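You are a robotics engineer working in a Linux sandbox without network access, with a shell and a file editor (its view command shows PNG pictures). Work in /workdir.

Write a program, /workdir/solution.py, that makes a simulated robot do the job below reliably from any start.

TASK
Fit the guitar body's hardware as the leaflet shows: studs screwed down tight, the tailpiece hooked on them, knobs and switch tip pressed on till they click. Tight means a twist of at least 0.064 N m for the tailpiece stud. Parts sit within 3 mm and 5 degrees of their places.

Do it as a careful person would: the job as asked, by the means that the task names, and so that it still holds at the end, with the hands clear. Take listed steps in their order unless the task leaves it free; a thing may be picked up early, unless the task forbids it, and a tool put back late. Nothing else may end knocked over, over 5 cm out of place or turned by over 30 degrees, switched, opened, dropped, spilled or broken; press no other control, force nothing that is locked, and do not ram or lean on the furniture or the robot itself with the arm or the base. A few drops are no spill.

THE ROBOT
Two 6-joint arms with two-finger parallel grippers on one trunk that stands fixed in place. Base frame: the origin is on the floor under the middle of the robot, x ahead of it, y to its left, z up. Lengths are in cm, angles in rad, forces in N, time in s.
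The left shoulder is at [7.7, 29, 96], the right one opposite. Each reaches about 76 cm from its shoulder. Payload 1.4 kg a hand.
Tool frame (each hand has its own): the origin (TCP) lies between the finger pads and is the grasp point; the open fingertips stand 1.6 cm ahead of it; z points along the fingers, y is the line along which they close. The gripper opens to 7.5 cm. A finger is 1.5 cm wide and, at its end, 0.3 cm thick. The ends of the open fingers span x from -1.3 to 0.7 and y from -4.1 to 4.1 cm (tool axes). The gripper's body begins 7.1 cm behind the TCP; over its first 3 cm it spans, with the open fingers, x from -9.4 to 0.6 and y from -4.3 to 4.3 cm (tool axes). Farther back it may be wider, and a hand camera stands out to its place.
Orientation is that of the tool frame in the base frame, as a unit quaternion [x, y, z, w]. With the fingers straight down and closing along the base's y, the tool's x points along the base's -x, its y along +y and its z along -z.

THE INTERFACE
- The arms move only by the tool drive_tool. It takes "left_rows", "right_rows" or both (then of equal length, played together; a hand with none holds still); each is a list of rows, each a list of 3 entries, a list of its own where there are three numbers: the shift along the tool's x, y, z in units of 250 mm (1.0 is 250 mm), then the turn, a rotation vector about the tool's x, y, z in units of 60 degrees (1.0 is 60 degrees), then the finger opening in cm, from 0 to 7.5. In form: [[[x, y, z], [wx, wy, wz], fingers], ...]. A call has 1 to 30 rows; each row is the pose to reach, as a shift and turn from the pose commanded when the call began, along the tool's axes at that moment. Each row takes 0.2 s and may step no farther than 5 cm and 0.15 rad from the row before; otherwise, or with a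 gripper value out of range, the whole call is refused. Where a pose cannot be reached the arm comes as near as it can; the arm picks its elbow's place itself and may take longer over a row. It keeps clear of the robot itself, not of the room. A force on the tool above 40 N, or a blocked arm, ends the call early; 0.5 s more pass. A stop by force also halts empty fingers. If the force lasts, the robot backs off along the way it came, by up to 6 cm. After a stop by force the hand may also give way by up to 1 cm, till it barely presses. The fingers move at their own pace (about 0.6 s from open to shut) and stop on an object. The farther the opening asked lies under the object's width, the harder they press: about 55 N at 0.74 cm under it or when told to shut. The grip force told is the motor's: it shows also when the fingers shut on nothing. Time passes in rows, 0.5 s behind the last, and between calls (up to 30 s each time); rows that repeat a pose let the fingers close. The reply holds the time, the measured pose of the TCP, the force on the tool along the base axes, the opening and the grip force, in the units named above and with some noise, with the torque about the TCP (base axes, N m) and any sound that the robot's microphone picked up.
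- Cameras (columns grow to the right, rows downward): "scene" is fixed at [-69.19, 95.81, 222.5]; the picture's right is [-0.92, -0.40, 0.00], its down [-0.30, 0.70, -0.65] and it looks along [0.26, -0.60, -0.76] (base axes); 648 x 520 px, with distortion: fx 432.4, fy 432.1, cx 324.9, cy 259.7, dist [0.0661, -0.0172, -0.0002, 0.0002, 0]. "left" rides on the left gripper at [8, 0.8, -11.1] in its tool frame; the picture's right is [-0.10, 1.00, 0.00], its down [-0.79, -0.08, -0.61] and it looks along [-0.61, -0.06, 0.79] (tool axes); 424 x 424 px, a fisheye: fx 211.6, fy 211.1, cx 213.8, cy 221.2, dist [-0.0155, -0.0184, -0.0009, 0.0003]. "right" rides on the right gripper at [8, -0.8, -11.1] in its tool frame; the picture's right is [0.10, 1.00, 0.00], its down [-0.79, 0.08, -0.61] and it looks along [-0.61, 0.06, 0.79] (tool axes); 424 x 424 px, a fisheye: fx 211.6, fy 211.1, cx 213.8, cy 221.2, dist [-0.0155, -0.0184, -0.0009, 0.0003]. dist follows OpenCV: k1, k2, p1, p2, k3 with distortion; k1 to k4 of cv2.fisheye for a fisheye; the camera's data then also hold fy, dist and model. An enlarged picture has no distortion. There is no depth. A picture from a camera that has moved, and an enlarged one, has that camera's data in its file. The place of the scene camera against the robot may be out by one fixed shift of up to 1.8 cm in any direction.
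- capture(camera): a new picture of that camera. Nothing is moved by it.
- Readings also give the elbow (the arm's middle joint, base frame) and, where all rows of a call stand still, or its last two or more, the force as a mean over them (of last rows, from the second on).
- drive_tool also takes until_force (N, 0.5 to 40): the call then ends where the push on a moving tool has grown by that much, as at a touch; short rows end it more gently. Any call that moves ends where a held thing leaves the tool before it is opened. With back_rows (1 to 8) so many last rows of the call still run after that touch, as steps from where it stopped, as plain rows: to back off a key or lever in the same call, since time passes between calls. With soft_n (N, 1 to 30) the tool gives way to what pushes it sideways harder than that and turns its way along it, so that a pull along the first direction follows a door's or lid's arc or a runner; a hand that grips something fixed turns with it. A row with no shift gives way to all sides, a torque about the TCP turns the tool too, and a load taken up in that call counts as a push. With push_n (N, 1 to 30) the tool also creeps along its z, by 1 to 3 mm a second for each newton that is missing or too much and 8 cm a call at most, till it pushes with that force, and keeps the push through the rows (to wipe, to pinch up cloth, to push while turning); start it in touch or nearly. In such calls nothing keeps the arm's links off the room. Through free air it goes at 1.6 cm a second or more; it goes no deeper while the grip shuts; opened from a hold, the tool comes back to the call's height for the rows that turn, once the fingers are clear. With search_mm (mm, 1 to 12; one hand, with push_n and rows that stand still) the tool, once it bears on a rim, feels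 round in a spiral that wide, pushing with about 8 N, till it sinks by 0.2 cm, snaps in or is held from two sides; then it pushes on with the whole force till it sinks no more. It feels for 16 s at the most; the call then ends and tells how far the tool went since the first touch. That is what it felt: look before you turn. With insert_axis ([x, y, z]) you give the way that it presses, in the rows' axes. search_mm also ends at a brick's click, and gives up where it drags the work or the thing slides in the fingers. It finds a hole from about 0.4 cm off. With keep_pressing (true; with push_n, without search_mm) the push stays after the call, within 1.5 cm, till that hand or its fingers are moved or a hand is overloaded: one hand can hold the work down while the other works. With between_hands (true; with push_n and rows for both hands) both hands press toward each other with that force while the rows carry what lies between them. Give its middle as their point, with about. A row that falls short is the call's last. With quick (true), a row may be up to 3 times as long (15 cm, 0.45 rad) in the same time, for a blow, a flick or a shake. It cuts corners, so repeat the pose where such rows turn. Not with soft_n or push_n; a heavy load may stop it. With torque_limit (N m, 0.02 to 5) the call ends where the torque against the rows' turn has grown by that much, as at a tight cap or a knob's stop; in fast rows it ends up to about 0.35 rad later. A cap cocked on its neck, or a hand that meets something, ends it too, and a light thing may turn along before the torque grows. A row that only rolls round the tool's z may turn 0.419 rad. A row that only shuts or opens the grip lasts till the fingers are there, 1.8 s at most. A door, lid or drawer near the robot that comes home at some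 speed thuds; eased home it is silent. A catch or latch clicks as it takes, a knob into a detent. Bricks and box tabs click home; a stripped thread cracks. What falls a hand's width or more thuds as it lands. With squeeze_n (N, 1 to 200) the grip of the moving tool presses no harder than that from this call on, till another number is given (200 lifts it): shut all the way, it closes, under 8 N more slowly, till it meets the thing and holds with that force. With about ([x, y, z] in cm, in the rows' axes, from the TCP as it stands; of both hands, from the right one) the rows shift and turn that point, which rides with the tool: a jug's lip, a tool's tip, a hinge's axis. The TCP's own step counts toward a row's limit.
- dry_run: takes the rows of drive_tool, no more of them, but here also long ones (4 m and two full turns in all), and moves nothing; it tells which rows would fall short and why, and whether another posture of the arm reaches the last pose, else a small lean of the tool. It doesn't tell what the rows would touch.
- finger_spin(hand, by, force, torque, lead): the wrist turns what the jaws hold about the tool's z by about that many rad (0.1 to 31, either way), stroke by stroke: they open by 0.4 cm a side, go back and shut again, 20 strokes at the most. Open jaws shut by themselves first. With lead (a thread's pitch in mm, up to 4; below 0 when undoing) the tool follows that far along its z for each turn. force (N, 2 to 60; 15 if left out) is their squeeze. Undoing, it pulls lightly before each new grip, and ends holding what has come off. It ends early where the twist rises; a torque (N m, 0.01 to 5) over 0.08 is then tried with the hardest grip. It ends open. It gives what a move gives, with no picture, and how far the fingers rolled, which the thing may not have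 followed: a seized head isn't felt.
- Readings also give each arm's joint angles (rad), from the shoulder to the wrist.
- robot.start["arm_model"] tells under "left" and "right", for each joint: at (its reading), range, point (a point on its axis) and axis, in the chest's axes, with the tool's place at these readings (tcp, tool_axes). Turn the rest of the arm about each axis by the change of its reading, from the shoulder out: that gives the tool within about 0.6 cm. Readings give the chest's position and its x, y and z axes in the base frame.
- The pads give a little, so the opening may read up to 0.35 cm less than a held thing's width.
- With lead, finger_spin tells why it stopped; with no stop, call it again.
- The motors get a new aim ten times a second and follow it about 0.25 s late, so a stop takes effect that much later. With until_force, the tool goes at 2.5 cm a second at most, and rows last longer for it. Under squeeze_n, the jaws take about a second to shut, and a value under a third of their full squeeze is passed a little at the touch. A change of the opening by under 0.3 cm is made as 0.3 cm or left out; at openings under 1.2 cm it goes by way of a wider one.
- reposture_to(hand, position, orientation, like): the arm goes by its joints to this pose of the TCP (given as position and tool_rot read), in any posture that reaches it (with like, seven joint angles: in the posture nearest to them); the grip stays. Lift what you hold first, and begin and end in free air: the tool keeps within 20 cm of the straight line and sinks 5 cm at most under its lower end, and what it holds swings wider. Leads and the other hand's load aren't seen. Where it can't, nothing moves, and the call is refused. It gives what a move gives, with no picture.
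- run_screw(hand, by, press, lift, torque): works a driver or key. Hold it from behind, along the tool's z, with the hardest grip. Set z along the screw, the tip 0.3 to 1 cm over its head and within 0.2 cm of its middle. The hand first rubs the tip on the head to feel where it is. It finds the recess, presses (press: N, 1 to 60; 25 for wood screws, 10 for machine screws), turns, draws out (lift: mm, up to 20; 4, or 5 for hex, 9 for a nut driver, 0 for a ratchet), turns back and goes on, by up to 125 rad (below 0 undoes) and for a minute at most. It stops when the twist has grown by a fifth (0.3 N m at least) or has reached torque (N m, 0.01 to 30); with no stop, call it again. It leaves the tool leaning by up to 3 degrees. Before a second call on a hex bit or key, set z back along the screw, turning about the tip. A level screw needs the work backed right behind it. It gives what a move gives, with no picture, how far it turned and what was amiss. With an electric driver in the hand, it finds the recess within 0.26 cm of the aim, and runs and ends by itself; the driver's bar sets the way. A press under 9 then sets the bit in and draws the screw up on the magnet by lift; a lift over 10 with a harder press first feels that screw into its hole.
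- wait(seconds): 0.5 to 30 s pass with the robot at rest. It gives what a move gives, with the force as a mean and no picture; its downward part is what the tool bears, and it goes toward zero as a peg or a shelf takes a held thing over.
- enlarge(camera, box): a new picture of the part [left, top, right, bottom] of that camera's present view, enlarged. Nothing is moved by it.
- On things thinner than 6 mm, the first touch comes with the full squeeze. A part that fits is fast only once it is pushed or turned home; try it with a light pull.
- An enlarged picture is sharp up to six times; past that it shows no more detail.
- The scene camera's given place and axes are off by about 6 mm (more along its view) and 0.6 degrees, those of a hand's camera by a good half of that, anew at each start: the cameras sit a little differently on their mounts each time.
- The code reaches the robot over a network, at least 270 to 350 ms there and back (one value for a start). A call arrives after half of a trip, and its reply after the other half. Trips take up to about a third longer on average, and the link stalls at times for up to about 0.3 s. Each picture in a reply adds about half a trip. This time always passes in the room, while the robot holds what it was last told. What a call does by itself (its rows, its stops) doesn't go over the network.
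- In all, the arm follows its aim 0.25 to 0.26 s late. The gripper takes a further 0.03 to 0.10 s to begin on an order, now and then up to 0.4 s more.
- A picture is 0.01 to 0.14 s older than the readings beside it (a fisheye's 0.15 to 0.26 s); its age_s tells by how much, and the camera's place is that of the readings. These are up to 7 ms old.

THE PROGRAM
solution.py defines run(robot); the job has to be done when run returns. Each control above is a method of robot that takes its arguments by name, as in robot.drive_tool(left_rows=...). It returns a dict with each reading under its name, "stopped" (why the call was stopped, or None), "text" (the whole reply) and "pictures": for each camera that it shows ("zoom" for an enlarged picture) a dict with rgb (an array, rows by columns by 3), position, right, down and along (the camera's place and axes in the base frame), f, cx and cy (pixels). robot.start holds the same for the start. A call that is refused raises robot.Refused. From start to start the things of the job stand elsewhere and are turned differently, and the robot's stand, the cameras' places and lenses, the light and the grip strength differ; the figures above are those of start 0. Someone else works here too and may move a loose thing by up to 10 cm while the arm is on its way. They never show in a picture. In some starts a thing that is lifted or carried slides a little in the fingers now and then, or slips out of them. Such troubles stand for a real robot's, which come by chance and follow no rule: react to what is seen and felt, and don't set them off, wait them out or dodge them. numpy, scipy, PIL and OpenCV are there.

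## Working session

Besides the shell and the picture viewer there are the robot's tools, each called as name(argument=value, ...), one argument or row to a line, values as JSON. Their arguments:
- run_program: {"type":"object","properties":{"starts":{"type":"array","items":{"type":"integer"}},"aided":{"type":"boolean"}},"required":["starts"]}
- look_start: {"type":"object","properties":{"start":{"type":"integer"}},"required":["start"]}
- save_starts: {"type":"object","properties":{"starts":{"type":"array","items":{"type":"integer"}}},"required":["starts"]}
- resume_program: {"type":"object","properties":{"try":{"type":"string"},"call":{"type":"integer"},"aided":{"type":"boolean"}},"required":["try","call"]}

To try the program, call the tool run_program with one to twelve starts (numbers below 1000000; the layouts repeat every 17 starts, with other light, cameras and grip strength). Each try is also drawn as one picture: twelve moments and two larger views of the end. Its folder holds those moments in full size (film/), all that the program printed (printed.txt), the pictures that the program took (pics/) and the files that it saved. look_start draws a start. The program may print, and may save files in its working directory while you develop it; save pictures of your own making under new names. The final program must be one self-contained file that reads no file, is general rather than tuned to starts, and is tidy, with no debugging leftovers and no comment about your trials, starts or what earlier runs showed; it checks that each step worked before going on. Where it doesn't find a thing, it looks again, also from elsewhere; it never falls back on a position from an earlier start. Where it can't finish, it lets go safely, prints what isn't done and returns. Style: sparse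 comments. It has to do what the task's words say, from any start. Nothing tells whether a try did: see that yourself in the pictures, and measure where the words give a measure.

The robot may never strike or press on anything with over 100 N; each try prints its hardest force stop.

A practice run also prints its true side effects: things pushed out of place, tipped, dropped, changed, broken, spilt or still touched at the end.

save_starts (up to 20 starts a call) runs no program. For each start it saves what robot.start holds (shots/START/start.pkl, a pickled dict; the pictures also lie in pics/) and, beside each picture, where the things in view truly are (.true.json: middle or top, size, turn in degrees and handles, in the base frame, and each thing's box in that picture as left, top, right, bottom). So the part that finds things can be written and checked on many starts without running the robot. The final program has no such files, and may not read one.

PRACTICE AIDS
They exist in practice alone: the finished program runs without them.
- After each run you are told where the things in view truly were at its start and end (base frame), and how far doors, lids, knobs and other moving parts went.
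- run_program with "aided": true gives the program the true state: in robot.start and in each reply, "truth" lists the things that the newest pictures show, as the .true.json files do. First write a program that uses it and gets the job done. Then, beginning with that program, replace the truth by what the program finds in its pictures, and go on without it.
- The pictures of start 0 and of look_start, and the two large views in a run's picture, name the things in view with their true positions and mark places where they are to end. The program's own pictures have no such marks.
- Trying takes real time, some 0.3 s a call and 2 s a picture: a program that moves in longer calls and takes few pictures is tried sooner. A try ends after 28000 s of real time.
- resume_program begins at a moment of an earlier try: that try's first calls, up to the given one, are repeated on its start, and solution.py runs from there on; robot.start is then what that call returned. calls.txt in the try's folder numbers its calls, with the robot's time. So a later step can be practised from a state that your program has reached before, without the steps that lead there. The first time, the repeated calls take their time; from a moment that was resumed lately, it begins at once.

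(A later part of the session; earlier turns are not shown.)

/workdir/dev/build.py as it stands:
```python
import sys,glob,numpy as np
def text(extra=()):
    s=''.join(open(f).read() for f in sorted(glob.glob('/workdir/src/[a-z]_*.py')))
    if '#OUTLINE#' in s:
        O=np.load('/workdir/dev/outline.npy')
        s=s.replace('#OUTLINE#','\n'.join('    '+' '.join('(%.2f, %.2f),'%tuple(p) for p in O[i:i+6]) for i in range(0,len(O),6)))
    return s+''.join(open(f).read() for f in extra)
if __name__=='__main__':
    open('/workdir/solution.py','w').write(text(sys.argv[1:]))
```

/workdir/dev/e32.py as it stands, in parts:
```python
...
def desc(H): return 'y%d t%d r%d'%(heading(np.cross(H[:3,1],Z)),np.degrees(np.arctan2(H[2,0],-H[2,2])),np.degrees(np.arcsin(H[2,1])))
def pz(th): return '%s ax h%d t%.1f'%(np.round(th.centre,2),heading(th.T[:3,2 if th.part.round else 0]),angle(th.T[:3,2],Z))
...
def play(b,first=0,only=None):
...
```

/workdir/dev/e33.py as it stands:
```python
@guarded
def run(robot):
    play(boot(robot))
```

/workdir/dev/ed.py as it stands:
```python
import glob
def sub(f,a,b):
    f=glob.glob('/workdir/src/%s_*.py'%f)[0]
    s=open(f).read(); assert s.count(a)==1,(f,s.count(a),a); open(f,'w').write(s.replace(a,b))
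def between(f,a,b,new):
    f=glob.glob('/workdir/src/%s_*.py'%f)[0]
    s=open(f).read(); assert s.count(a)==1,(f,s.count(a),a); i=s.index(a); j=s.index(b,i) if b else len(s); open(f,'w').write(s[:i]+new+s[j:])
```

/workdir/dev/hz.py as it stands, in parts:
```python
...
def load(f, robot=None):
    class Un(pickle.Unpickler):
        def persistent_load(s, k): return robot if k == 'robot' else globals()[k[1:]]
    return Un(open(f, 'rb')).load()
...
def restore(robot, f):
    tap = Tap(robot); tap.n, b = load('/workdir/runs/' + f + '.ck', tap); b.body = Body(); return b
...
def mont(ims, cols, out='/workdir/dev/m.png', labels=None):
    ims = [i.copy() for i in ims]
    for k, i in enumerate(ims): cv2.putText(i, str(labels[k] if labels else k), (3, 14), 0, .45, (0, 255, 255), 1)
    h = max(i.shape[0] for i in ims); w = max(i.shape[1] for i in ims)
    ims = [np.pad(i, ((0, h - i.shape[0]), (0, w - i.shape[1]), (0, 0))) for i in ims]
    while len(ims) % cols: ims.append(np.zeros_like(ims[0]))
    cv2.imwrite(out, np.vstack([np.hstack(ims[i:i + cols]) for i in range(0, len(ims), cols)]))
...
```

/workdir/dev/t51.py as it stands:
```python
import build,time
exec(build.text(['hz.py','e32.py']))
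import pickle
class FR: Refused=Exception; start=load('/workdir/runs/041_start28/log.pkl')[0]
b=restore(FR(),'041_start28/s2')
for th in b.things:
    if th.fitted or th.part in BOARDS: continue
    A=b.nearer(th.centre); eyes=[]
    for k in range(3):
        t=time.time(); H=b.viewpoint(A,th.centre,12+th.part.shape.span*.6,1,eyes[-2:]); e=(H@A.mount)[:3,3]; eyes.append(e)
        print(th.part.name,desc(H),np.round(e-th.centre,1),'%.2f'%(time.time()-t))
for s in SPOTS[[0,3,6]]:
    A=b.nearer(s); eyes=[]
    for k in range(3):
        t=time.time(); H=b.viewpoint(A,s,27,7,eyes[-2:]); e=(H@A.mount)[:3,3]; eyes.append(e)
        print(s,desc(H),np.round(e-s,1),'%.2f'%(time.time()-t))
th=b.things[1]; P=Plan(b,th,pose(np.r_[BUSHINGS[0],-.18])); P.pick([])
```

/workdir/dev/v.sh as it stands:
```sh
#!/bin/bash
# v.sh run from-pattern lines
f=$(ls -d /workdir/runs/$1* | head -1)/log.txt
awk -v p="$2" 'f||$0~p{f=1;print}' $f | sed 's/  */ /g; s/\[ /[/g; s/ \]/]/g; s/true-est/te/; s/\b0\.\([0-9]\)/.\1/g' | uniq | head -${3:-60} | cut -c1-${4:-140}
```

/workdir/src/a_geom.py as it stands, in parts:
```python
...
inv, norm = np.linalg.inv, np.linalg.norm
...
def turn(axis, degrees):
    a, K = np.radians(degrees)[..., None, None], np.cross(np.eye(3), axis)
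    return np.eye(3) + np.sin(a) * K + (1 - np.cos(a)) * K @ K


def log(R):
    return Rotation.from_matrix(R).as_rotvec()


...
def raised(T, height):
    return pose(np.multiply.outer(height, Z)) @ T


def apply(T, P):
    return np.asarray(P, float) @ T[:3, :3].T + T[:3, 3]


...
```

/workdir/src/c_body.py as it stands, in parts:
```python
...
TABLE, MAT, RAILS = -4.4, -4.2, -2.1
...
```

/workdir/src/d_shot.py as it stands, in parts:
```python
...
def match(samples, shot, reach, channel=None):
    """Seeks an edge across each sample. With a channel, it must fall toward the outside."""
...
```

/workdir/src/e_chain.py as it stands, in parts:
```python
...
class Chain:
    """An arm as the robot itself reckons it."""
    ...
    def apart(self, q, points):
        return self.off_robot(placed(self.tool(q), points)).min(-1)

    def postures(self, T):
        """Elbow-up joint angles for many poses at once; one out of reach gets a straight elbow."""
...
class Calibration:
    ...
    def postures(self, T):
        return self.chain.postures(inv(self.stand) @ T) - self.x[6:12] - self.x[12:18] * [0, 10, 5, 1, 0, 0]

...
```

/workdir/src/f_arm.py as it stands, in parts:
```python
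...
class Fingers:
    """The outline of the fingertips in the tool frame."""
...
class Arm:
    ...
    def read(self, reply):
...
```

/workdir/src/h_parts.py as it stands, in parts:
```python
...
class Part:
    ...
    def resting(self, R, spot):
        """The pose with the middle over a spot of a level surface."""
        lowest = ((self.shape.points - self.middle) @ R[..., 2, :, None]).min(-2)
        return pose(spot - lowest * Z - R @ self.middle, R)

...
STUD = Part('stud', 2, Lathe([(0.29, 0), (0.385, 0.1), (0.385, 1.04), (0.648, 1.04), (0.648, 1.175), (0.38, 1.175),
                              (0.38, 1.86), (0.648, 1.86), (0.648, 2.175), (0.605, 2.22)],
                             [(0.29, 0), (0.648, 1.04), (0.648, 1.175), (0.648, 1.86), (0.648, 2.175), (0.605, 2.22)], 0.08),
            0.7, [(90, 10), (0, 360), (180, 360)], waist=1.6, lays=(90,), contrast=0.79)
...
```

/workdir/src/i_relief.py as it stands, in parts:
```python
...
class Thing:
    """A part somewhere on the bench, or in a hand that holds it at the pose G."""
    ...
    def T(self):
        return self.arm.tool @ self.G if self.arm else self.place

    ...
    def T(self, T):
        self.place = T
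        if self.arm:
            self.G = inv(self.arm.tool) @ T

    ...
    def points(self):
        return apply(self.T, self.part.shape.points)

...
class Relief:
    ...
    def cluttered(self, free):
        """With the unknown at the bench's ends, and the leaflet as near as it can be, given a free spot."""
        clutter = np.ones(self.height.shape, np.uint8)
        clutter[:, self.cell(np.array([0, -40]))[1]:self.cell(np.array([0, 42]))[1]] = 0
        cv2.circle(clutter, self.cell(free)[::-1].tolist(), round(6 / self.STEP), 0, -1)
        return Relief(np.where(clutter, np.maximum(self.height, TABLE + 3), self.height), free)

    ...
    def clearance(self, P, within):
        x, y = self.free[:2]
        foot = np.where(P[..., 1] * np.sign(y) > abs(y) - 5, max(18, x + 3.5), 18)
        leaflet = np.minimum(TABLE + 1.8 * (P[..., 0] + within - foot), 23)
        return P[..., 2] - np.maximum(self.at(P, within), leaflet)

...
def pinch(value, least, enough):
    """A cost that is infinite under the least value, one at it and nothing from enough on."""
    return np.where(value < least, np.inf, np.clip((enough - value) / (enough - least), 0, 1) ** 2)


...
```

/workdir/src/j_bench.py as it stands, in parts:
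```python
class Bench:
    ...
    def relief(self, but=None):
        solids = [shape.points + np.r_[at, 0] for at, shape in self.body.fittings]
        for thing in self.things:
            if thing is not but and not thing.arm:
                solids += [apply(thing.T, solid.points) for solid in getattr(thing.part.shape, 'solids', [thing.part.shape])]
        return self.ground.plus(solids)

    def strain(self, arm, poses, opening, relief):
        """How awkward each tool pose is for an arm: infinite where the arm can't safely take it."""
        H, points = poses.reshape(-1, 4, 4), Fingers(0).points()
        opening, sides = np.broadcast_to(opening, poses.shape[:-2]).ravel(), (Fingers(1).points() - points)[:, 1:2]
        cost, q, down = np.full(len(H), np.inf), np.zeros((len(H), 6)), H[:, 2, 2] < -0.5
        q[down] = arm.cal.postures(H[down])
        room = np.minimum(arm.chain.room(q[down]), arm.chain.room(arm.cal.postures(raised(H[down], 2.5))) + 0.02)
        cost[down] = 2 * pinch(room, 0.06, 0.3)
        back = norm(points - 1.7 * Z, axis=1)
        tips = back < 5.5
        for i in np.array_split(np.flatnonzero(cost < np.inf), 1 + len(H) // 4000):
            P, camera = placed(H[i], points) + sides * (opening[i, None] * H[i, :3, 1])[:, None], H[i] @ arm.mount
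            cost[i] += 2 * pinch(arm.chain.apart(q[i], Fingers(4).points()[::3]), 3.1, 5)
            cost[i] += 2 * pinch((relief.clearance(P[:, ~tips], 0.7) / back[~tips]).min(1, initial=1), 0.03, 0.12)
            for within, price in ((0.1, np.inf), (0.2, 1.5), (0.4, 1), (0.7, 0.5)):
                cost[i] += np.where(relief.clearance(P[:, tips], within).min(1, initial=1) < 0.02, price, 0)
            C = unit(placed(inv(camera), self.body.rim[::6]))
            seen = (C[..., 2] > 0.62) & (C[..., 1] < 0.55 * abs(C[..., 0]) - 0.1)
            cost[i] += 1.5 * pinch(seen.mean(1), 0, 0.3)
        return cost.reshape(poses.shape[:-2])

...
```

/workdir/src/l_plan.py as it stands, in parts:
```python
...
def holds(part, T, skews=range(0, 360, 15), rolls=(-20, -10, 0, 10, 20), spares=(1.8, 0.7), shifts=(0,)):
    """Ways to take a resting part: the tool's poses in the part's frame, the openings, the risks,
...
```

```bash
cd /workdir/dev; python3 - <<'E'
import re
L=open('../runs/042_start28/log.txt').read().split('\n')
print(len(L)); print('\n'.join(l[:420] for l in L[:4]))
for l in L:
    m=re.match(r'(-?\d+ -?\d+ -?\d+ \[.*?\]) (.*)',l)
    if m: print(m.group(1), re.findall(r'row (\d+): (?:the arm would meet )?(.*?); short by ([\d.]+) cm',m.group(2))[:4])
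E
```

```text
73
-105 -30 -30 [3.  2.1 1.4 0.4] left hand would fall short: row 6 (row 6: the arm would meet the robot's body; short by 0.6 cm and 0.0 rad; no clear posture reaches the last pose from here; it does with the tool turned by [0.017, 0.244, -0.105] rad about the base axes)
-105 -10 -30 [2.7 1.7 0.7 0. ] left hand would fall short: row 5, 6 (row 5: the arm would meet the robot's body; short by 0.8 cm and 0.0 rad; no clear posture reaches the last pose from here; it does with the tool turned by [-0.122, 0.227, 0.07] rad about the base axes)
-73 -30 -30 [2.2 1.2 0.3 0. ] left hand would fall short: row 5, 6 (row 5: the arm would meet the robot's body; short by 1.1 cm and 0.0 rad; no clear posture reaches the last pose from here; it does with the tool turned by [-0.227, 0.419, -0.209] rad about the base axes)
-73 -10 -30 [3.2 2.2 1.2 0.2] left hand would fall short: row 6 (row 6: the arm would meet the robot's body; short by 0.8 cm and 0.0 rad; no clear posture reaches the last pose from here; it does with the tool turned by [-0.087, 0.244, -0.035] rad about the base axes)
-105 -30 -30 [3.  2.1 1.4 0.4] [('6', "the robot's body", '0.6')]
-105 -10 -30 [2.7 1.7 0.7 0. ] [('5', "the robot's body", '0.8')]
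-73 -30 -30 [2.2 1.2 0.3 0. ] [('5', "the robot's body", '1.1')]
-73 -10 -30 [3.2 2.2 1.2 0.2] [('6', "the robot's body", '0.8')]
-73 -10 -15 [1.4 0.4 0.  0. ] [('4', "the robot's body", '0.5')]
-73 10 -30 [3.4 2.6 1.9 0.9] []
-73 10 -15 [2.2 1.2 0.2 0. ] [('5', "the robot's body", '0.8')]
-73 20 -30 [3.6 2.7 1.9 1.1] []
-73 20 -15 [2.5 1.5 0.5 0. ] [('5', "the robot's body", '0.6')]
-73 30 -30 [3.7 2.8 2.1 1.3] []
-73 30 -15 [2.7 1.7 0.7 0. ] [('5', "the robot's body", '0.4')]
-45 10 -30 [3.3 2.5 1.6 0.6] [('6', "the robot's body", '0.5')]
-45 10 -15 [2.7 1.7 0.7 0. ] [('5', "the robot's body", '0.4')]
-45 10 0 [1.6 0.6 0.  0. ] [('4', "the robot's body", '0.6')]
-45 20 -30 [3.5 2.7 2.  1.1] []
-45 20 -15 [3.2 2.2 1.2 0.2] [('6', "the robot's body", '0.9')]
-45 20 0 [2.3 1.3 0.3 0. ] [('5', "the robot's body", '1.0')]
-45 30 -30 [3.8 2.9 2.2 1.6] []
-45 30 -15 [3.4 2.7 1.7 0.7] [('6', "the robot's body", '0.4')]
-45 30 0 [2.8 1.8 0.9 0.1] [('5', "the robot's body", '0.4')]
-45 30 15 [ 1.5  0.7  0.  -0.1] [('4', "the robot's body", '0.4')]
-15 10 -30 [1.1 0.3 0.3 0.4] [('3', "the robot's body", '1.0')]
-15 10 -15 [1.5 1.5 1.2 0.2] [('6', "the robot's body", '0.9')]
-15 20 -30 [2.8 2.2 1.2 0.3] []
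-15 20 -15 [3.1 2.5 1.8 0.8] []
-15 20 0 [2.9 2.1 1.1 0.1] [('6', "the robot's body", '0.4')]
-15 20 15 [2.  1.5 1.1 0.1] [('6', "the robot's body", '0.5')]
-15 30 -30 [3.9 3.  2.3 1.7] []
-15 30 -15 [4.  3.2 2.5 1.5] []
-15 30 0 [3.9 3.3 2.4 1.4] []
-15 30 15 [2.7 2.3 2.1 1.3] []
-15 30 30 [0.7 0.5 0.5 0.1] []
0 10 -15 [ 1.3  0.9  0.1 -0.6] [('5', "the robot's body", '0.7')]
0 20 -15 [2.1 2.  2.  1.2] []
0 20 0 [2.8 2.6 1.6 0.6] []
0 20 15 [1.9 1.9 1.7 0.8] []
0 30 -30 [2.9 1.9 1.  0.4] []
0 30 -15 [3.6 2.9 2.5 1.9] []
0 30 0 [4.  3.4 3.1 2.1] []
0 30 15 [3.3 2.6 2.2 2.2] []
0 30 30 [2.3 1.5 0.6 0.5] []
15 10 15 [1.1 1.1 0.7 0. ] [('6', "the robot's body", '1.0')]
15 20 -15 [1.9 1.9 1.4 0.4] [('6', "the robot's body", '0.8')]
15 20 0 [2.7 2.5 1.5 0.5] [('6', "the robot's body", '0.4')]
15 20 15 [2.4 1.9 1.8 1.2] []
15 20 30 [1.8 1.4 0.4 0.1] []
15 30 -30 [0.5 0.3 0.4 0.4] []
15 30 -15 [2.5 2.2 2.2 1.5] []
15 30 0 [3.8 3.4 2.4 1.4] []
15 30 15 [4.1 3.3 2.5 1.8] []
15 30 30 [3.9 3.1 2.4 1.4] []
45 10 0 [ 1.5  0.5  0.  -0.3] [('4', "the robot's body", '0.8')]
45 10 15 [2.  1.6 0.6 0. ] [('5', "the robot's body", '0.4')]
45 10 30 [2.9 2.1 1.4 0.8] [('5', "the robot's body", '0.6')]
45 20 0 [1.8 0.8 0.1 0. ] [('5', "the robot's body", '1.3')]
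45 20 15 [3. 2. 1. 0.] [('6', "the robot's body", '1.1')]
45 20 30 [3.5 2.6 2.  1.1] []
45 30 -15 [1.5 0.5 0.  0. ] [('4', "the robot's body", '0.8')]
45 30 0 [2.3 1.3 0.5 0. ] [('5', "the robot's body", '0.8')]
45 30 15 [3.2 2.3 1.3 0.3] [('6', "the robot's body", '0.8')]
45 30 30 [3.6 2.7 2.1 1.4] []
75 -10 15 [1.6 0.6 0.  0. ] [('4', "the robot's body", '0.8')]
75 -10 30 [3.3 2.3 1.3 0.3] [('6', "the robot's body", '0.7')]
75 10 15 [1.9 0.9 0.  0. ] [('5', "the robot's body", '1.2')]
75 10 30 [3.1 2.4 1.4 0.4] [('6', "the robot's body", '0.6')]
75 20 15 [1.9 0.9 0.  0. ] [('5', "the robot's body", '1.2')]
75 20 30 [3.1 2.3 1.4 0.4] [('6', "the robot's body", '0.6')]
75 30 15 [1.9 0.9 0.  0. ] [('5', "the robot's body", '1.1')]
75 30 30 [3.  2.3 1.4 0.4] [('6', "the robot's body", '0.7')]
107 -30 15 [2.2 1.2 0.3 0. ] [('5', "the robot's body", '1.2')]
107 -30 30 [3.3 2.4 1.6 0.9] []
107 -10 30 [2.6 1.6 0.6 0. ] [('5', "the robot's body", '0.5')]
```

```bash
cd /workdir/dev; cat > t53.py <<'E'
import build,time,re
exec(build.text(['hz.py','e32.py']))
st=load('/workdir/runs/041_start28/log.pkl')[0]
C={s:Chain(st['arm_model'][s],st['chest position']) for s in ('left','right')}
for side,y,yaw,tilt,z,Ts,room,text in load('/workdir/runs/024_start1/dry.pkl'):
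    m=re.findall(r'row (\d+): (?:the arm would meet )?(.*?); short by ([\d.]+) cm',text)
    if not m or 'body' not in m[0][1]: continue
    k=int(m[0][0])-1; q=C[side].postures(Ts[k]); a=C[side].apart(q,Fingers(4).points()[::3])+float(m[0][2])
    if a>1.4: print(side,y,yaw,tilt,z,'x %.0f'%Ts[k][0,3],'%.1f'%a,m[0][2],'room %.2f'%room[k])
for r in ('0','1'): pass
E
python3 t53.py; grep -l "robot's body" ../runs/*/log.txt ../runs/*/printed.txt
```

```text
left 5 0 -45 75.5 x 27 2.2 0.7 room 0.34
left 5 0 -45 85 x 20 2.6 0.7 room 0.34
left 5 0 -20 80 x 22 3.0 0.5 room 0.69
left 5 0 -20 85 x 19 2.7 1.0 room 0.73
left 5 0 0 75.5 x 20 2.0 1.0 room 0.66
left 5 0 0 80 x 20 3.1 1.0 room 0.64
left 5 0 0 85 x 19 2.3 0.7 room 0.62
left 5 80 0 75.5 x 20 1.9 0.9 room 0.46
left 5 80 0 80 x 20 3.0 0.9 room 0.46
left 5 80 0 85 x 19 2.3 0.7 room 0.43
left 5 -80 0 75.5 x 26 3.0 0.5 room 0.64
left 5 -80 0 80 x 26 4.4 0.4 room 0.62
left 5 -80 0 85 x 21 2.9 0.5 room 0.63
left 30 0 -45 75.5 x 31 2.4 0.9 room 0.03
left 30 0 -45 92 x 28 1.6 0.8 room 0.35
left 30 0 -20 75.5 x 29 1.7 1.3 room 0.36
left 30 0 -20 85 x 25 1.5 1.0 room 0.40
left 30 0 -20 92 x 24 1.9 0.9 room 0.61
left 30 0 0 85 x 22 2.5 0.8 room 0.58
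left 30 0 0 92 x 19 3.0 0.4 room 0.39
left 30 80 0 75.5 x 22 2.3 0.6 room 0.29
left 30 80 0 80 x 22 4.0 0.6 room 0.36
left 30 80 0 85 x 20 3.0 0.9 room 0.41
left 30 80 0 92 x 18 4.6 0.8 room 0.31
left 30 -80 0 75.5 x 22 2.9 0.8 room 0.29
left 30 -80 0 80 x 22 4.2 0.8 room 0.36
left 30 -80 0 85 x 20 3.0 0.9 room 0.41
left 30 -80 0 92 x 18 4.3 0.6 room 0.31
left 44 0 -45 80 x 22 1.4 0.5 room 0.14
left 44 0 -45 85 x 17 2.1 1.0 room 0.29
left 44 0 -20 80 x 18 2.0 1.1 room 0.31
left 44 0 -20 85 x 17 1.9 0.4 room 0.42
left 44 0 0 85 x 16 2.0 1.1 room 0.57
left 44 0 25 75.5 x 14 1.7 1.2 room 0.65
left 44 0 25 80 x 17 1.7 0.4 room 0.73
left 44 0 25 85 x 17 2.0 0.8 room 0.53
left 44 80 0 75.5 x 16 1.4 0.4 room 0.45
left 44 80 0 85 x 13 2.1 1.1 room 0.56
left 44 -80 0 75.5 x 22 2.7 0.6 room 0.14
left 44 -80 0 80 x 22 4.5 0.6 room 0.14
left 44 -80 0 85 x 20 3.6 0.8 room 0.08
right -20 0 -45 75.5 x 31 2.4 0.9 room 0.15
right -20 0 -45 85 x 25 2.9 1.0 room 0.17
right -20 0 -45 92 x 15 2.1 0.6 room 0.30
right -20 0 -20 75.5 x 29 1.7 1.2 room 0.45
right -20 0 -20 80 x 22 3.4 0.9 room 0.29
right -20 0 -20 85 x 17 1.5 0.4 room 0.33
right -20 0 -20 92 x 13 3.5 0.6 room 0.36
right -20 0 0 75.5 x 19 1.6 0.6 room 0.40
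right -20 0 0 92 x 11 4.5 1.0 room 0.31
right -20 80 0 75.5 x 22 2.5 0.8 room 0.48
right -20 80 0 80 x 22 4.2 0.8 room 0.54
right -20 80 0 85 x 20 3.0 0.9 room 0.58
right -20 80 0 92 x 11 2.3 0.8 room 0.35
right -20 -80 0 75.5 x 22 2.9 0.8 room 0.31
right -20 -80 0 80 x 22 4.0 0.6 room 0.34
right -20 -80 0 85 x 20 3.0 0.9 room 0.30
right -20 -80 0 92 x 16 4.4 1.2 room 0.18
../runs/042_start28/log.txt
../runs/023_start1/printed.txt
../runs/024_start1/printed.txt
../runs/030_start1/printed.txt
../runs/031_start1/printed.txt
```

```bash
cd /workdir/dev; cat > p43.py <<'E'
from ed import *
sub('j',"""            cost[i] += 2 * pinch(arm.chain.apart(q[i], Fingers(4).points()[::3]), 3.1, 5)
""","""            cost[i] += 9 * pinch(arm.chain.apart(q[i], Fingers(4).points()[::3]), 1.3, 5)
""")
E
python3 p43.py; python3 t51.py | tail -1;  MIN=7 python3 pl.py 11 16 2>&1 | tail
cat > e34.py <<'E'
@guarded
def run(robot):
    play(restore(robot,'041_start28/s2'),2)
E
cd ..; python3 dev/build.py dev/hz.py dev/e32.py dev/e34.py
```

```text
  pick l 13.4 y16 t27 r0 o4.0 
stud   (-17,23) [l 9.9 y13 t26 r0 o4.0 ] ->(7,7) y-130 t0 r0 [l 1.5 y-40 t-48 r0 o3.1 s] ->G y93 t41 r0
== layout 11 1122111112
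stud   (-18,15) [l 11.1 y56 t29 r0 o4.3 ] ->(0,14) y-120 t30 r0 [l 1.4 y0 t-51 r0 o3.1 s] ->G y45 t38 r0
== layout 16 1112111111
```

resume_program(
  try="041_start28",
  call=192,
  aided=true,
)

```text
start 28: the program ran to its end; ended at 930 s after 294 calls; force stops 0; side effects: none; picture: runs/043_start28/film.png
truly, at the start (base frame, cm): soapbar pickup middle [55.5, -17.7, 75.1], turned 6.0 degrees; soapbar pickup middle [37.7, -24.2, 75.1], turned -178.0 degrees; tailpiece middle [41.5, 34.1, 77.0], turned -90.0 degrees; bridge middle [41.5, 39.5, 76.9], turned -90.0 degrees; tailpiece stud middle [50.7, 34.8, 74.6], turned 44.0 degrees; tailpiece stud middle [17.8, 31.2, 74.6], turned 106.0 degrees; control knob middle [24.4, -14.3, 75.8], turned -116.0 degrees; control knob middle [49.8, -16.0, 74.8], turned -32.0 degrees; control knob middle [45.1, -27.1, 74.8], turned -1.0 degrees; switch tip middle [24.5, -28.7, 74.4], turned -142.0 degrees; knob board middle [26.4, -19.2, 74.8], turned -91.0 degrees; guitar body middle [34.5, 8.0, 77.3], turned -90.0 degrees; parts board middle [35.0, 37.0, 75.1], turned -90.0 degrees; leaflet middle [68.0, 10.1, 87.3], turned -95.0 degrees
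truly, at the end (base frame, cm): soapbar pickup middle [34.5, 7.6, 78.3], turned -89.0 degrees; soapbar pickup middle [34.5, -1.2, 78.3], turned 90.0 degrees; tailpiece middle [41.5, 34.1, 77.0], turned -90.0 degrees; bridge middle [41.5, 39.5, 76.9], turned -90.0 degrees; tailpiece stud middle [38.7, 16.8, 78.6], turned 74.0 degrees; control knob middle [24.4, -14.3, 75.8], turned -116.0 degrees; control knob middle [49.8, -16.0, 74.8], turned -32.0 degrees; control knob middle [45.1, -27.1, 74.8], turned -1.0 degrees; switch tip middle [24.5, -28.7, 74.4], turned -142.0 degrees; bass ukulele neck middle [24.0, -59.5, 75.4], turned -90.0 degrees; purple power plug middle [33.5, 58.5, 74.6], turned -90.0 degrees; purple power lead middle [23.7, 62.5, 74.3]; parts board middle [35.0, 37.0, 75.1], turned -90.0 degrees; purple power plug middle [33.5, 66.5, 74.6], turned -90.0 degrees; orange patch plug middle [33.6, 73.5, 74.7], turned -90.0 degrees; knob board middle [26.4, -19.2, 74.8], turned -91.0 degrees
Trying again: the stud is not under the hand
Trying again: the stud is gone
HOPELESS no stud is to be seen
undone ['stud', 'tailpiece', 'bridge', 'knob', 'knob', 'knob', 'switch tip'] real 785
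```

```bash
cd /workdir/dev; ./v.sh 043 "" 60 150; python3 - <<'E'
import cv2
im=cv2.imread('../runs/043_start28/show0.png'); cv2.imwrite('m.png',cv2.resize(im[:848],None,fx=.8,fy=.8,interpolation=cv2.INTER_AREA))
E
```

```text
== seat 2 stud real 188
 locate stud .66 [-16.83 23.23 -3.78] ax h-73 t90.2 te [.13 -.08 -.02] y106 t90 #196
 pick l 11.8 y16 t29 r0 o4.0 
 hover .03 shown 1.00 [0. 0. 0. 0. 0. 0.]
Trying again: the stud is not under the hand
 locate stud .00 [0. 0. 1.11] ax h0 t0.0 te [-19.5 16.55 -4.81] y12 t90 #203
 locate stud .00 [0. 0. 1.11] ax h0 t0.0 te [-19.5 16.55 -4.81] y12 t90 #206
Trying again: the stud is gone
 sight l .48 n=180 [.11 -.05 -.06 -.24 .55 -.06]
 locate stud .73 [16.3 26.79 -3.74] ax h-135 t90.6 te [-.1 -.04 -.06] y44 t90 #210
 pick l 7.5 y44 t-26 r0 o2.0 s
 hover .54 shown 1.00 [-.06 .13 .05 -.86 .89 -.84]
 down [-.06 .01 -.01 .15 -.42 -.24]
 regard .67 w1.20 [-.06 -.02 -.06 -.08 -.66 -.16] te [-.04 -.2 -.16] y133 t90 #223
 regard .64 w1.17 [.01 .02 0. -.07 .06 -.14] te [-0. -.01 -.06] y-14 t90 #227
 locate stud .63 [-6.45 6.82 .64] ax h80 t89.2 te [.05 -.07 .06] y-10 t90 #236
 pick l 1.5 y-99 t-50 r0 o3.1 s
 hover .65 shown 1.00 [-.02 -.03 .03 -.2 .03 -.25]
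 down [-.02 -.04 .05 -0. .03 .06]
 regard .78 w1.17 [-.05 0. -.02 .12 -.24 .09] te [.06 .01 -.09] y-14 t89 #250
 regard .46 w1.17 [.03 .03 .02 -.03 .08 -.03] te [.1 -.07 -.08] y75 t1 #253
 regard .48 w1.17 [-.01 .01 -0. -.03 .03 -.02] te [.04 -.1 -.12] y75 t1 #258
 feed .02 [.02 .06 .12 -.21 .12 -0.] z -.06 [-2. -1. 1.] #269
 feed -.08 [.02 .06 .12 -.21 .12 -0.] z -.06 [-2. -1. 1.] #269
 feed -.18 [.01 .01 .12 -.21 .25 -0.] z -.06 [-3. 1. 2.] #271
 feed -3.00 [.03 .14 .15 -.15 .22 -0.] z -.03 [-0. 0. -1.] #273
 feed -6.00 [.04 .19 .15 -.16 .23 -0.] z -.03 [2. 0. 1.] #275
 regard .54 w1.17 [.01 .01 0. -.12 -.05 -.09] te [.15 -.14 -.15] y73 t0 #277
 inspect .77 [-0. -.01 .8 -.1 -.18 .01] te [.09 -.06 -.09] y73 t0 #283 t494
16/.05 13/.02 20/.08 16/.06 13/.05 16/.05 13/.08 20/.04 16/.07 16/.06 15/.08 #330 stopped in row 15 (left hand): the held thing left the tool; the com
0/-.03 #334 stopped in row 13 (left hand): the held thing left the tool; the commanded pose is now the measured one
0/-.05 inspect .66 [.01 -.05 .01 -2.61 -.34 -.03] te [.09 -.07 0.] y74 t0 #339 t650
checkpoint s3 call 339 t 650.3
== seat 3 stud real 485
 lead switch tip .38 [11.4 .4 -4.]
 lead switch tip .32 [13.3 22.8 -4.]
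 lead switch tip .42 [12.2 25.4 -2.3]
 lead switch tip .35 [9.3 30.1 -2.3]
 lead switch tip .31 [-10.4 -46.1 -4.]
 lead switch tip .33 [13.9 23.9 -3.9]
 lead stud .44 [10.2 31.5 -1.7]
 lead stud .35 [-12.7 14. -3.8]
 lead knob .58 [-10.1 -22.5 -2.6]
 sight l .46 n=235 [.07 .07 -.09 .17 -.28 -.09]
HOPELESS no stud is to be seen
undone ['stud', 'tailpiece', 'bridge', 'knob', 'knob', 'knob', 'switch tip'] real 785
```

View /workdir/dev/m.png

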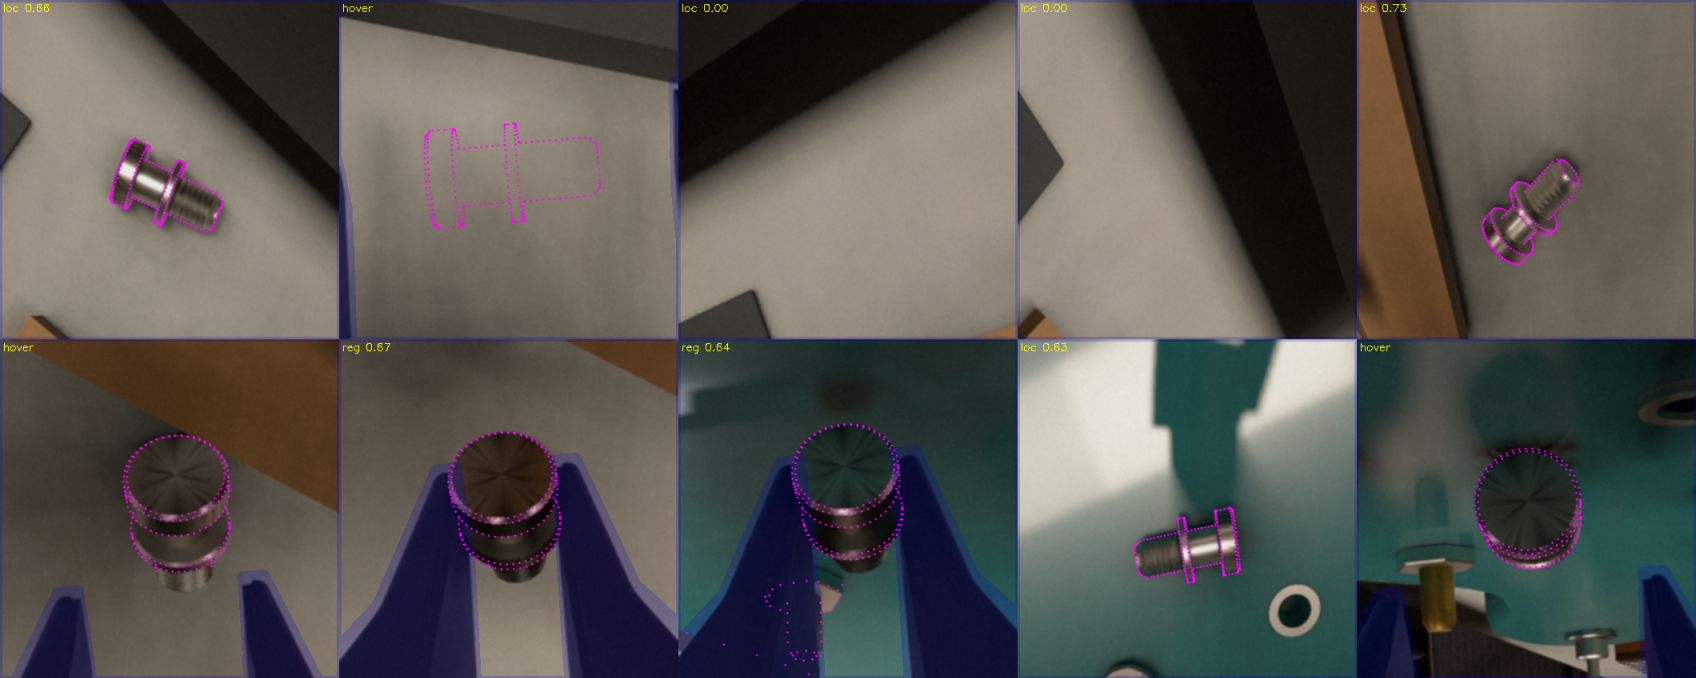

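```bash
cd /workdir/dev; cat > t54.py <<'E'
import build,time,re,sys
exec(build.text(['hz.py','e32.py']))
for run,off in (('041_start28',0),('043_start28',192)):
    st,L=load('/workdir/runs/%s/log.pkl'%run); last=set()
    for n,(name,k,r) in enumerate(L):
        if 'truth' in r and r.get('pictures'):
            for t in r['truth']:
                if t['name'].endswith('stud') and 'centre' in t:
                    c=tuple(np.round(t['centre'],0))
                    if c not in last and c[2]<76: print(run,n+off+1,t['centre'],t['yaw'],t['tilt'],list(r['pictures'])); last.add(c)
E
python3 t54.py
```

```text
041_start28 4 [50.7, 34.8, 74.6] 44.0 90 ['left']
041_start28 4 [17.8, 31.2, 74.6] 106.0 90 ['left']
041_start28 195 [15.0, 24.6, 74.7] 12.0 90 ['left']
043_start28 195 [50.7, 34.8, 74.6] 44.0 90 ['left']
043_start28 195 [17.8, 31.2, 74.6] 106.0 90 ['left']
043_start28 199 [15.0, 24.6, 74.7] 12.0 90 ['left']
```

```bash
cd /workdir/dev; cat > t52.py <<'E'
import build,time
exec(build.text(['hz.py','e32.py']))
class FR: Refused=Exception; start=load('/workdir/runs/041_start28/log.pkl')[0]
b=restore(FR(),'043_start28/s3')
A=b.left
th=Thing(STUD,STUD.resting(turn(Z,12)@turn(Y,90),np.array([-19.6,16.6,TABLE]))); b.things.append(th)
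print(pz(th), inv(A.cal.stand)@np.r_[th.centre,1])
K,o,risk,sound=holds(STUD,th.T,skews=range(0,360,8),rolls=(-30,-20,-10,0,10,20,30)); H=th.T@K
rel=b.relief(th).cluttered(th.centre)
q=A.cal.postures(H); room=np.minimum(A.chain.room(q),A.chain.room(A.cal.postures(raised(H,2.5)))+.02); ap=A.chain.apart(q,Fingers(4).points()[::3])
cl=np.array([rel.clearance(apply(H[j],Fingers(o[j]).points()),.1).min() if ap[j]>0.1 and room[j]>.05 else -9 for j in range(len(H))])
i=np.argsort(-np.minimum(ap-1.2,cl*10))[:12]
st=b.strain(A,H[i],o[i],rel)
for k,j in enumerate(i): print(desc(H[j]),'o%.1f'%o[j],'risk %.1f'%risk[j],'room %.2f apart %.1f clear %.2f'%(room[j],ap[j],cl[j]),st[k])
st,L=load('/workdir/runs/043_start28/log.pkl'); ims=[]
for n,(name,k,r) in enumerate(L):
    if name=='capture' and any(t['name'].endswith('stud') and 'centre' in t and t['centre'][0]<16 for t in r['truth']):
        t=[t for t in r['truth'] if t['name'].endswith('stud') and 'centre' in t and t['centre'][0]<16][0]
        im=r['pictures'][k['camera']]['rgb'][:,:,::-1].copy(); print(n+193,t.get('box')); ims.append(im)
mont(ims[:12],4)
E
python3 t52.py
```

```text
[-19.6   16.6   -3.76] ax h12 t90.0 [13.54  24.12  74.833  1.   ]
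y36 t36 r0 o3.6 risk 3.1 room 0.54 apart 0.1 clear 0.12 inf
y36 t36 r0 o2.5 risk 3.8 room 0.54 apart 0.1 clear 0.12 inf
y44 t36 r10 o3.0 risk 5.4 room 0.56 apart 0.2 clear -0.20 inf
y12 t18 r0 o2.0 risk 1.0 room 0.39 apart 0.3 clear -0.25 inf
y27 t36 r-10 o2.4 risk 3.8 room 0.54 apart 0.3 clear -0.26 inf
y36 t39 r0 o3.6 risk 3.2 room 0.58 apart 0.4 clear -0.26 inf
y36 t39 r0 o2.5 risk 3.9 room 0.58 apart 0.4 clear -0.26 inf
y36 t29 r10 o3.8 risk 3.8 room 0.53 apart 0.3 clear -0.28 inf
y36 t29 r10 o2.7 risk 4.5 room 0.53 apart 0.3 clear -0.28 inf
y44 t36 r10 o4.1 risk 4.7 room 0.56 apart 0.2 clear -0.29 inf
y19 t29 r-10 o2.3 risk 2.9 room 0.49 apart 0.5 clear -0.35 inf
y27 t36 r-10 o3.5 risk 3.1 room 0.54 apart 0.3 clear -0.36 inf
199 None
202 None
205 None
209 None
226 None
239 None
252 None
257 None
276 None
282 None
338 None
342 None
344 None
346 None
350 None
353 None
365 None
384 None
387 None
392 None
397 None
401 None
405 None
407 None
411 None
416 None
427 None
442 None
447 None
456 None
```

View /workdir/dev/m.png

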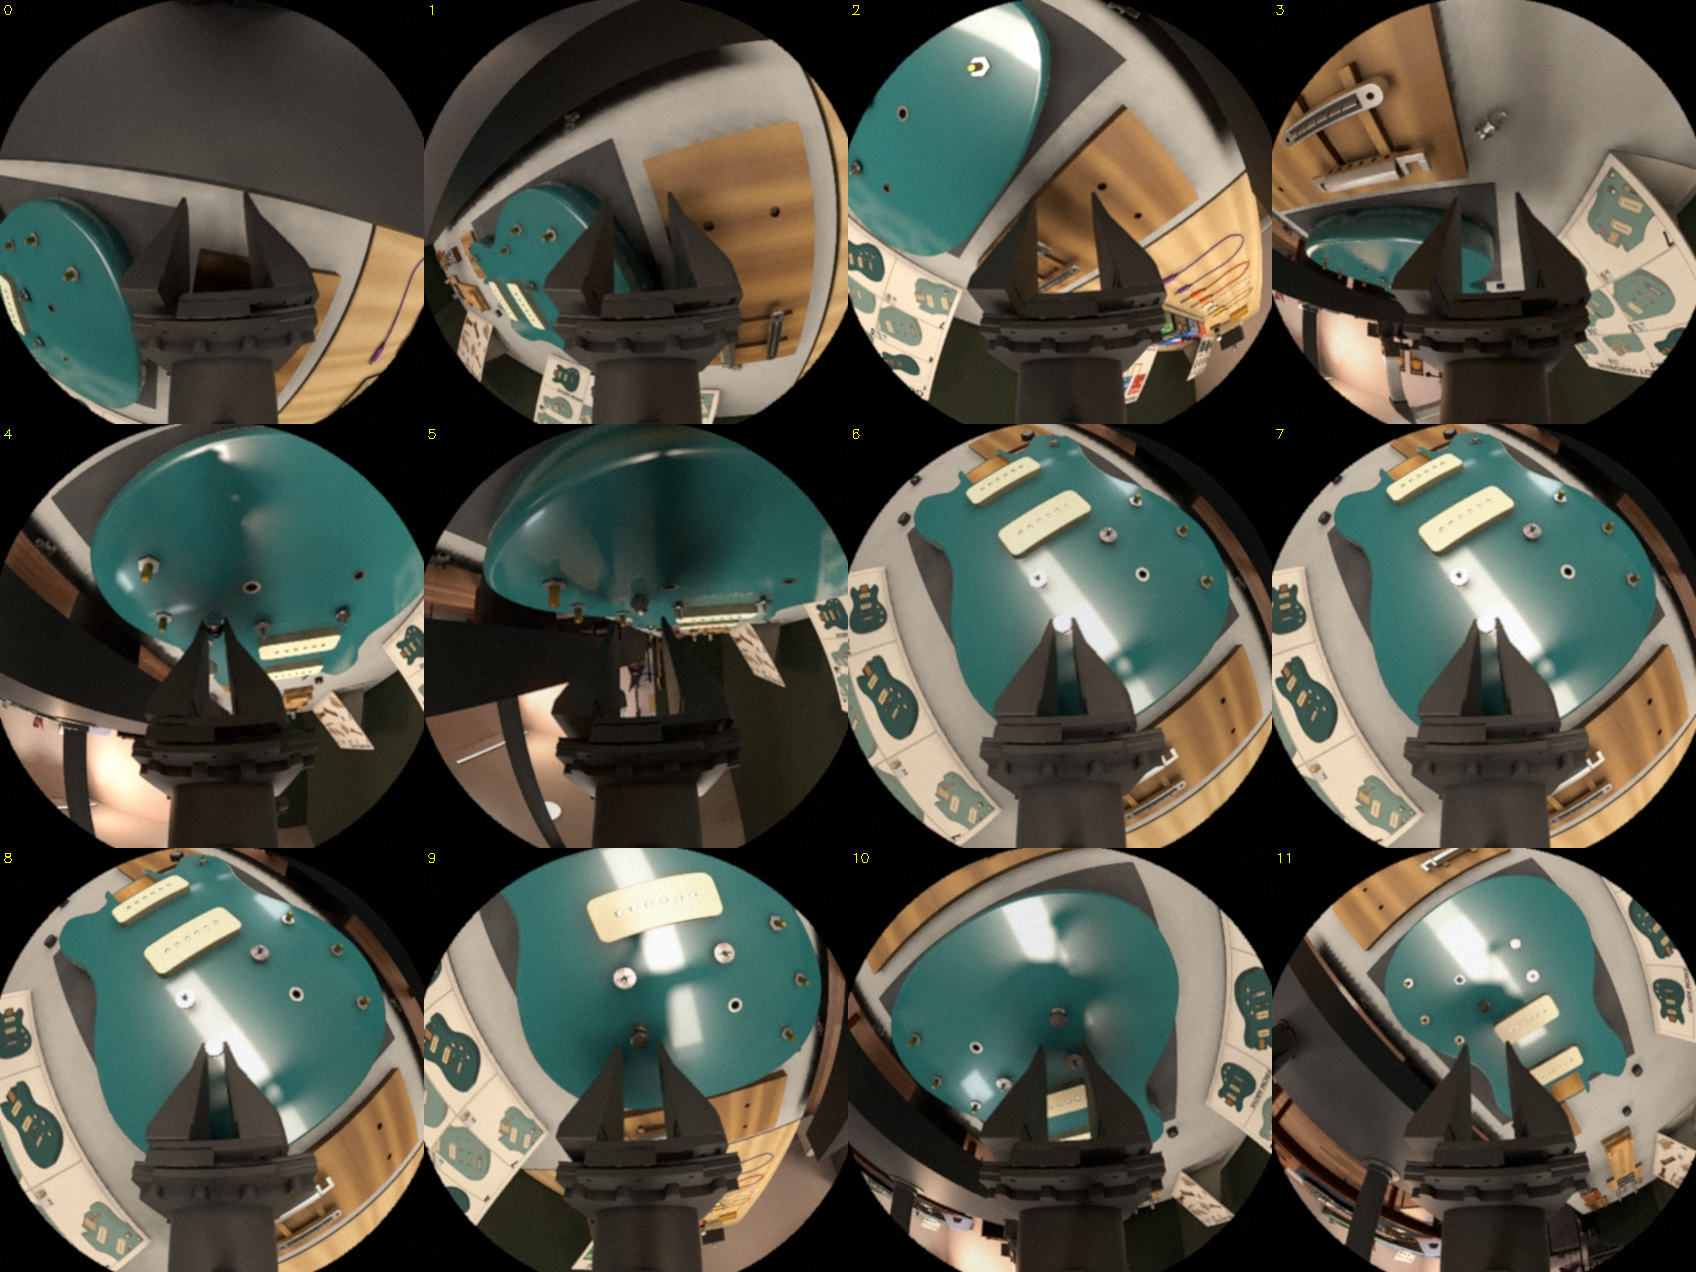

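```bash
cd /workdir; python3 dev/build.py dev/hz.py dev/e32.py dev/e33.py
```

```text
(no output)
```

run_program(
  starts=[45,52],
  aided=true,
)

```text
start 45: the program ran to its end; ended at 1472 s after 788 calls; force stops 0; side effects: none; picture: runs/044_start45/film.png
truly, at the start (base frame, cm): soapbar pickup middle [55.5, -17.7, 75.1], turned 6.0 degrees; soapbar pickup middle [37.7, -24.2, 75.1], turned -178.0 degrees; tailpiece middle [41.5, 34.1, 77.0], turned -90.0 degrees; bridge middle [41.5, 39.5, 76.9], turned -90.0 degrees; tailpiece stud middle [50.7, 34.8, 74.6], turned 44.0 degrees; tailpiece stud middle [17.8, 31.2, 74.6], turned 106.0 degrees; control knob middle [24.4, -14.3, 75.8], turned -116.0 degrees; control knob middle [49.8, -16.0, 74.8], turned -32.0 degrees; control knob middle [45.1, -27.1, 74.8], turned -1.0 degrees; switch tip middle [24.5, -28.7, 74.4], turned -142.0 degrees; guitar body middle [34.5, 8.0, 77.3], turned -90.0 degrees; bass ukulele neck middle [24.0, -59.5, 75.4], turned -90.0 degrees; parts board middle [35.0, 37.0, 75.1], turned -90.0 degrees; knob board middle [26.4, -19.2, 74.8], turned -91.0 degrees; leaflet middle [68.0, 10.1, 87.3], turned -95.0 degrees
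truly, at the end (base frame, cm): soapbar pickup middle [34.5, 7.7, 78.3], turned -90.0 degrees; soapbar pickup middle [34.4, -1.2, 78.3], turned -90.0 degrees; tailpiece middle [34.5, 17.0, 79.1], turned -90.0 degrees; bridge middle [34.5, 12.3, 79.7], turned -90.0 degrees; tailpiece stud middle [30.4, 16.8, 78.6], turned 52.0 degrees; tailpiece stud middle [38.6, 16.8, 78.6], turned 131.0 degrees; control knob middle [25.3, 10.2, 79.5], turned -72.0 degrees; control knob middle [49.8, -16.0, 74.8], turned -32.0 degrees; control knob middle [23.3, 15.4, 79.5], turned 22.0 degrees; switch tip middle [24.5, -28.7, 74.4], turned -142.0 degrees; bass ukulele neck middle [24.0, -59.5, 75.4], turned -90.0 degrees; purple power plug middle [33.5, 58.5, 74.6], turned -90.0 degrees; purple power lead middle [23.7, 62.5, 74.3]; parts board middle [35.0, 37.2, 75.1], turned -91.0 degrees; purple power plug middle [33.5, 66.5, 74.6], turned -90.0 degrees; orange patch plug middle [33.6, 73.5, 74.7], turned -90.0 degrees
row 2: the arm would meet the robot'
Trying again: the right arm fell short
   #727 right hand out of reach, approached as far as the arm can: row 2 (row 2: the arm would meet the robot'
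Trying again: the right arm fell short
   #742 right hand out of reach, approached as far as the arm can: row 2 (row 2: the arm would meet the robot'
Trying again: the right arm fell short
   #756 right hand out of reach, approached as far as the arm can: row 2 (row 2: the arm would meet the robot'
Trying again: the right arm fell short
   #771 right hand out of reach, approached as far as the arm can: row 2 (row 2: the arm would meet the robot'
Trying again: the right arm fell short
   #785 right hand out of reach, approached as far as the arm can: row 2 (row 2: the arm would meet the robot'
Trying again: the right arm fell short
HOPELESS too many troubles
undone ['knob', 'knob', 'switch tip'] real 1279

start 52: the program ran to its end; ended at 2363 s after 1297 calls; force stops 0; side effects: none; picture: runs/044_start52/film.png
truly, at the start (base frame, cm): soapbar pickup middle [63.1, -24.6, 75.1], turned 21.0 degrees; soapbar pickup middle [50.7, -27.2, 75.1], turned 137.0 degrees; tailpiece middle [41.5, 24.1, 77.0], turned -90.0 degrees; bridge middle [41.5, 29.5, 76.9], turned -90.0 degrees; tailpiece stud middle [26.8, 34.4, 74.6], turned -17.0 degrees; tailpiece stud middle [54.8, 18.3, 74.6], turned 78.0 degrees; control knob middle [20.1, -29.7, 75.8], turned -39.0 degrees; control knob middle [30.0, -36.2, 75.4], turned 64.0 degrees; control knob middle [41.1, -28.6, 74.8], turned -173.0 degrees; switch tip middle [40.4, -22.8, 74.4], turned 96.0 degrees; guitar body middle [34.5, -2.0, 77.3], turned -90.0 degrees; parts board middle [35.0, 27.0, 75.1], turned -90.0 degrees; knob board middle [23.4, -29.4, 74.8], turned -89.0 degrees; leaflet middle [69.3, 4.1, 87.3], turned -94.0 degrees; purple power plug middle [33.5, 48.5, 74.6], turned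 -90.0 degrees
truly, at the end (base frame, cm): soapbar pickup middle [34.5, -11.1, 78.3], turned 90.0 degrees; soapbar pickup middle [34.6, -2.4, 78.3], turned 90.0 degrees; tailpiece middle [34.6, 7.0, 79.1], turned -90.0 degrees; bridge middle [34.6, 2.2, 79.7], turned -90.0 degrees; tailpiece stud middle [38.7, 6.8, 78.6], turned 69.0 degrees; tailpiece stud middle [30.5, 6.8, 78.6], turned 90.0 degrees; control knob middle [25.3, 0.3, 79.5], turned -36.0 degrees; control knob middle [23.4, 5.5, 79.5], turned -134.0 degrees; control knob middle [25.0, 10.9, 79.5], turned -176.0 degrees; switch tip middle [25.5, -14.4, 80.1], turned 62.0 degrees; purple power lead middle [23.7, 52.5, 74.3]; purple power plug middle [33.5, 48.5, 74.6], turned -90.0 degrees; purple power plug middle [33.5, 56.5, 74.6], turned -90.0 degrees; orange patch plug middle [33.6, 63.5, 74.7], turned -90.0 degrees; bass ukulele neck middle [24.0, -69.5, 75.4], turned -90.0 degrees; knob board middle [23.4, -29.4, 74.8], turned -89.0 degrees
Trying again: the right arm was held up (stopped in row 15 (right hand): the held thing left the tool; the com
Trying again: the switch tip is not seen in its place
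Trying again: the switch tip did not go in
undone [] real 2301
```

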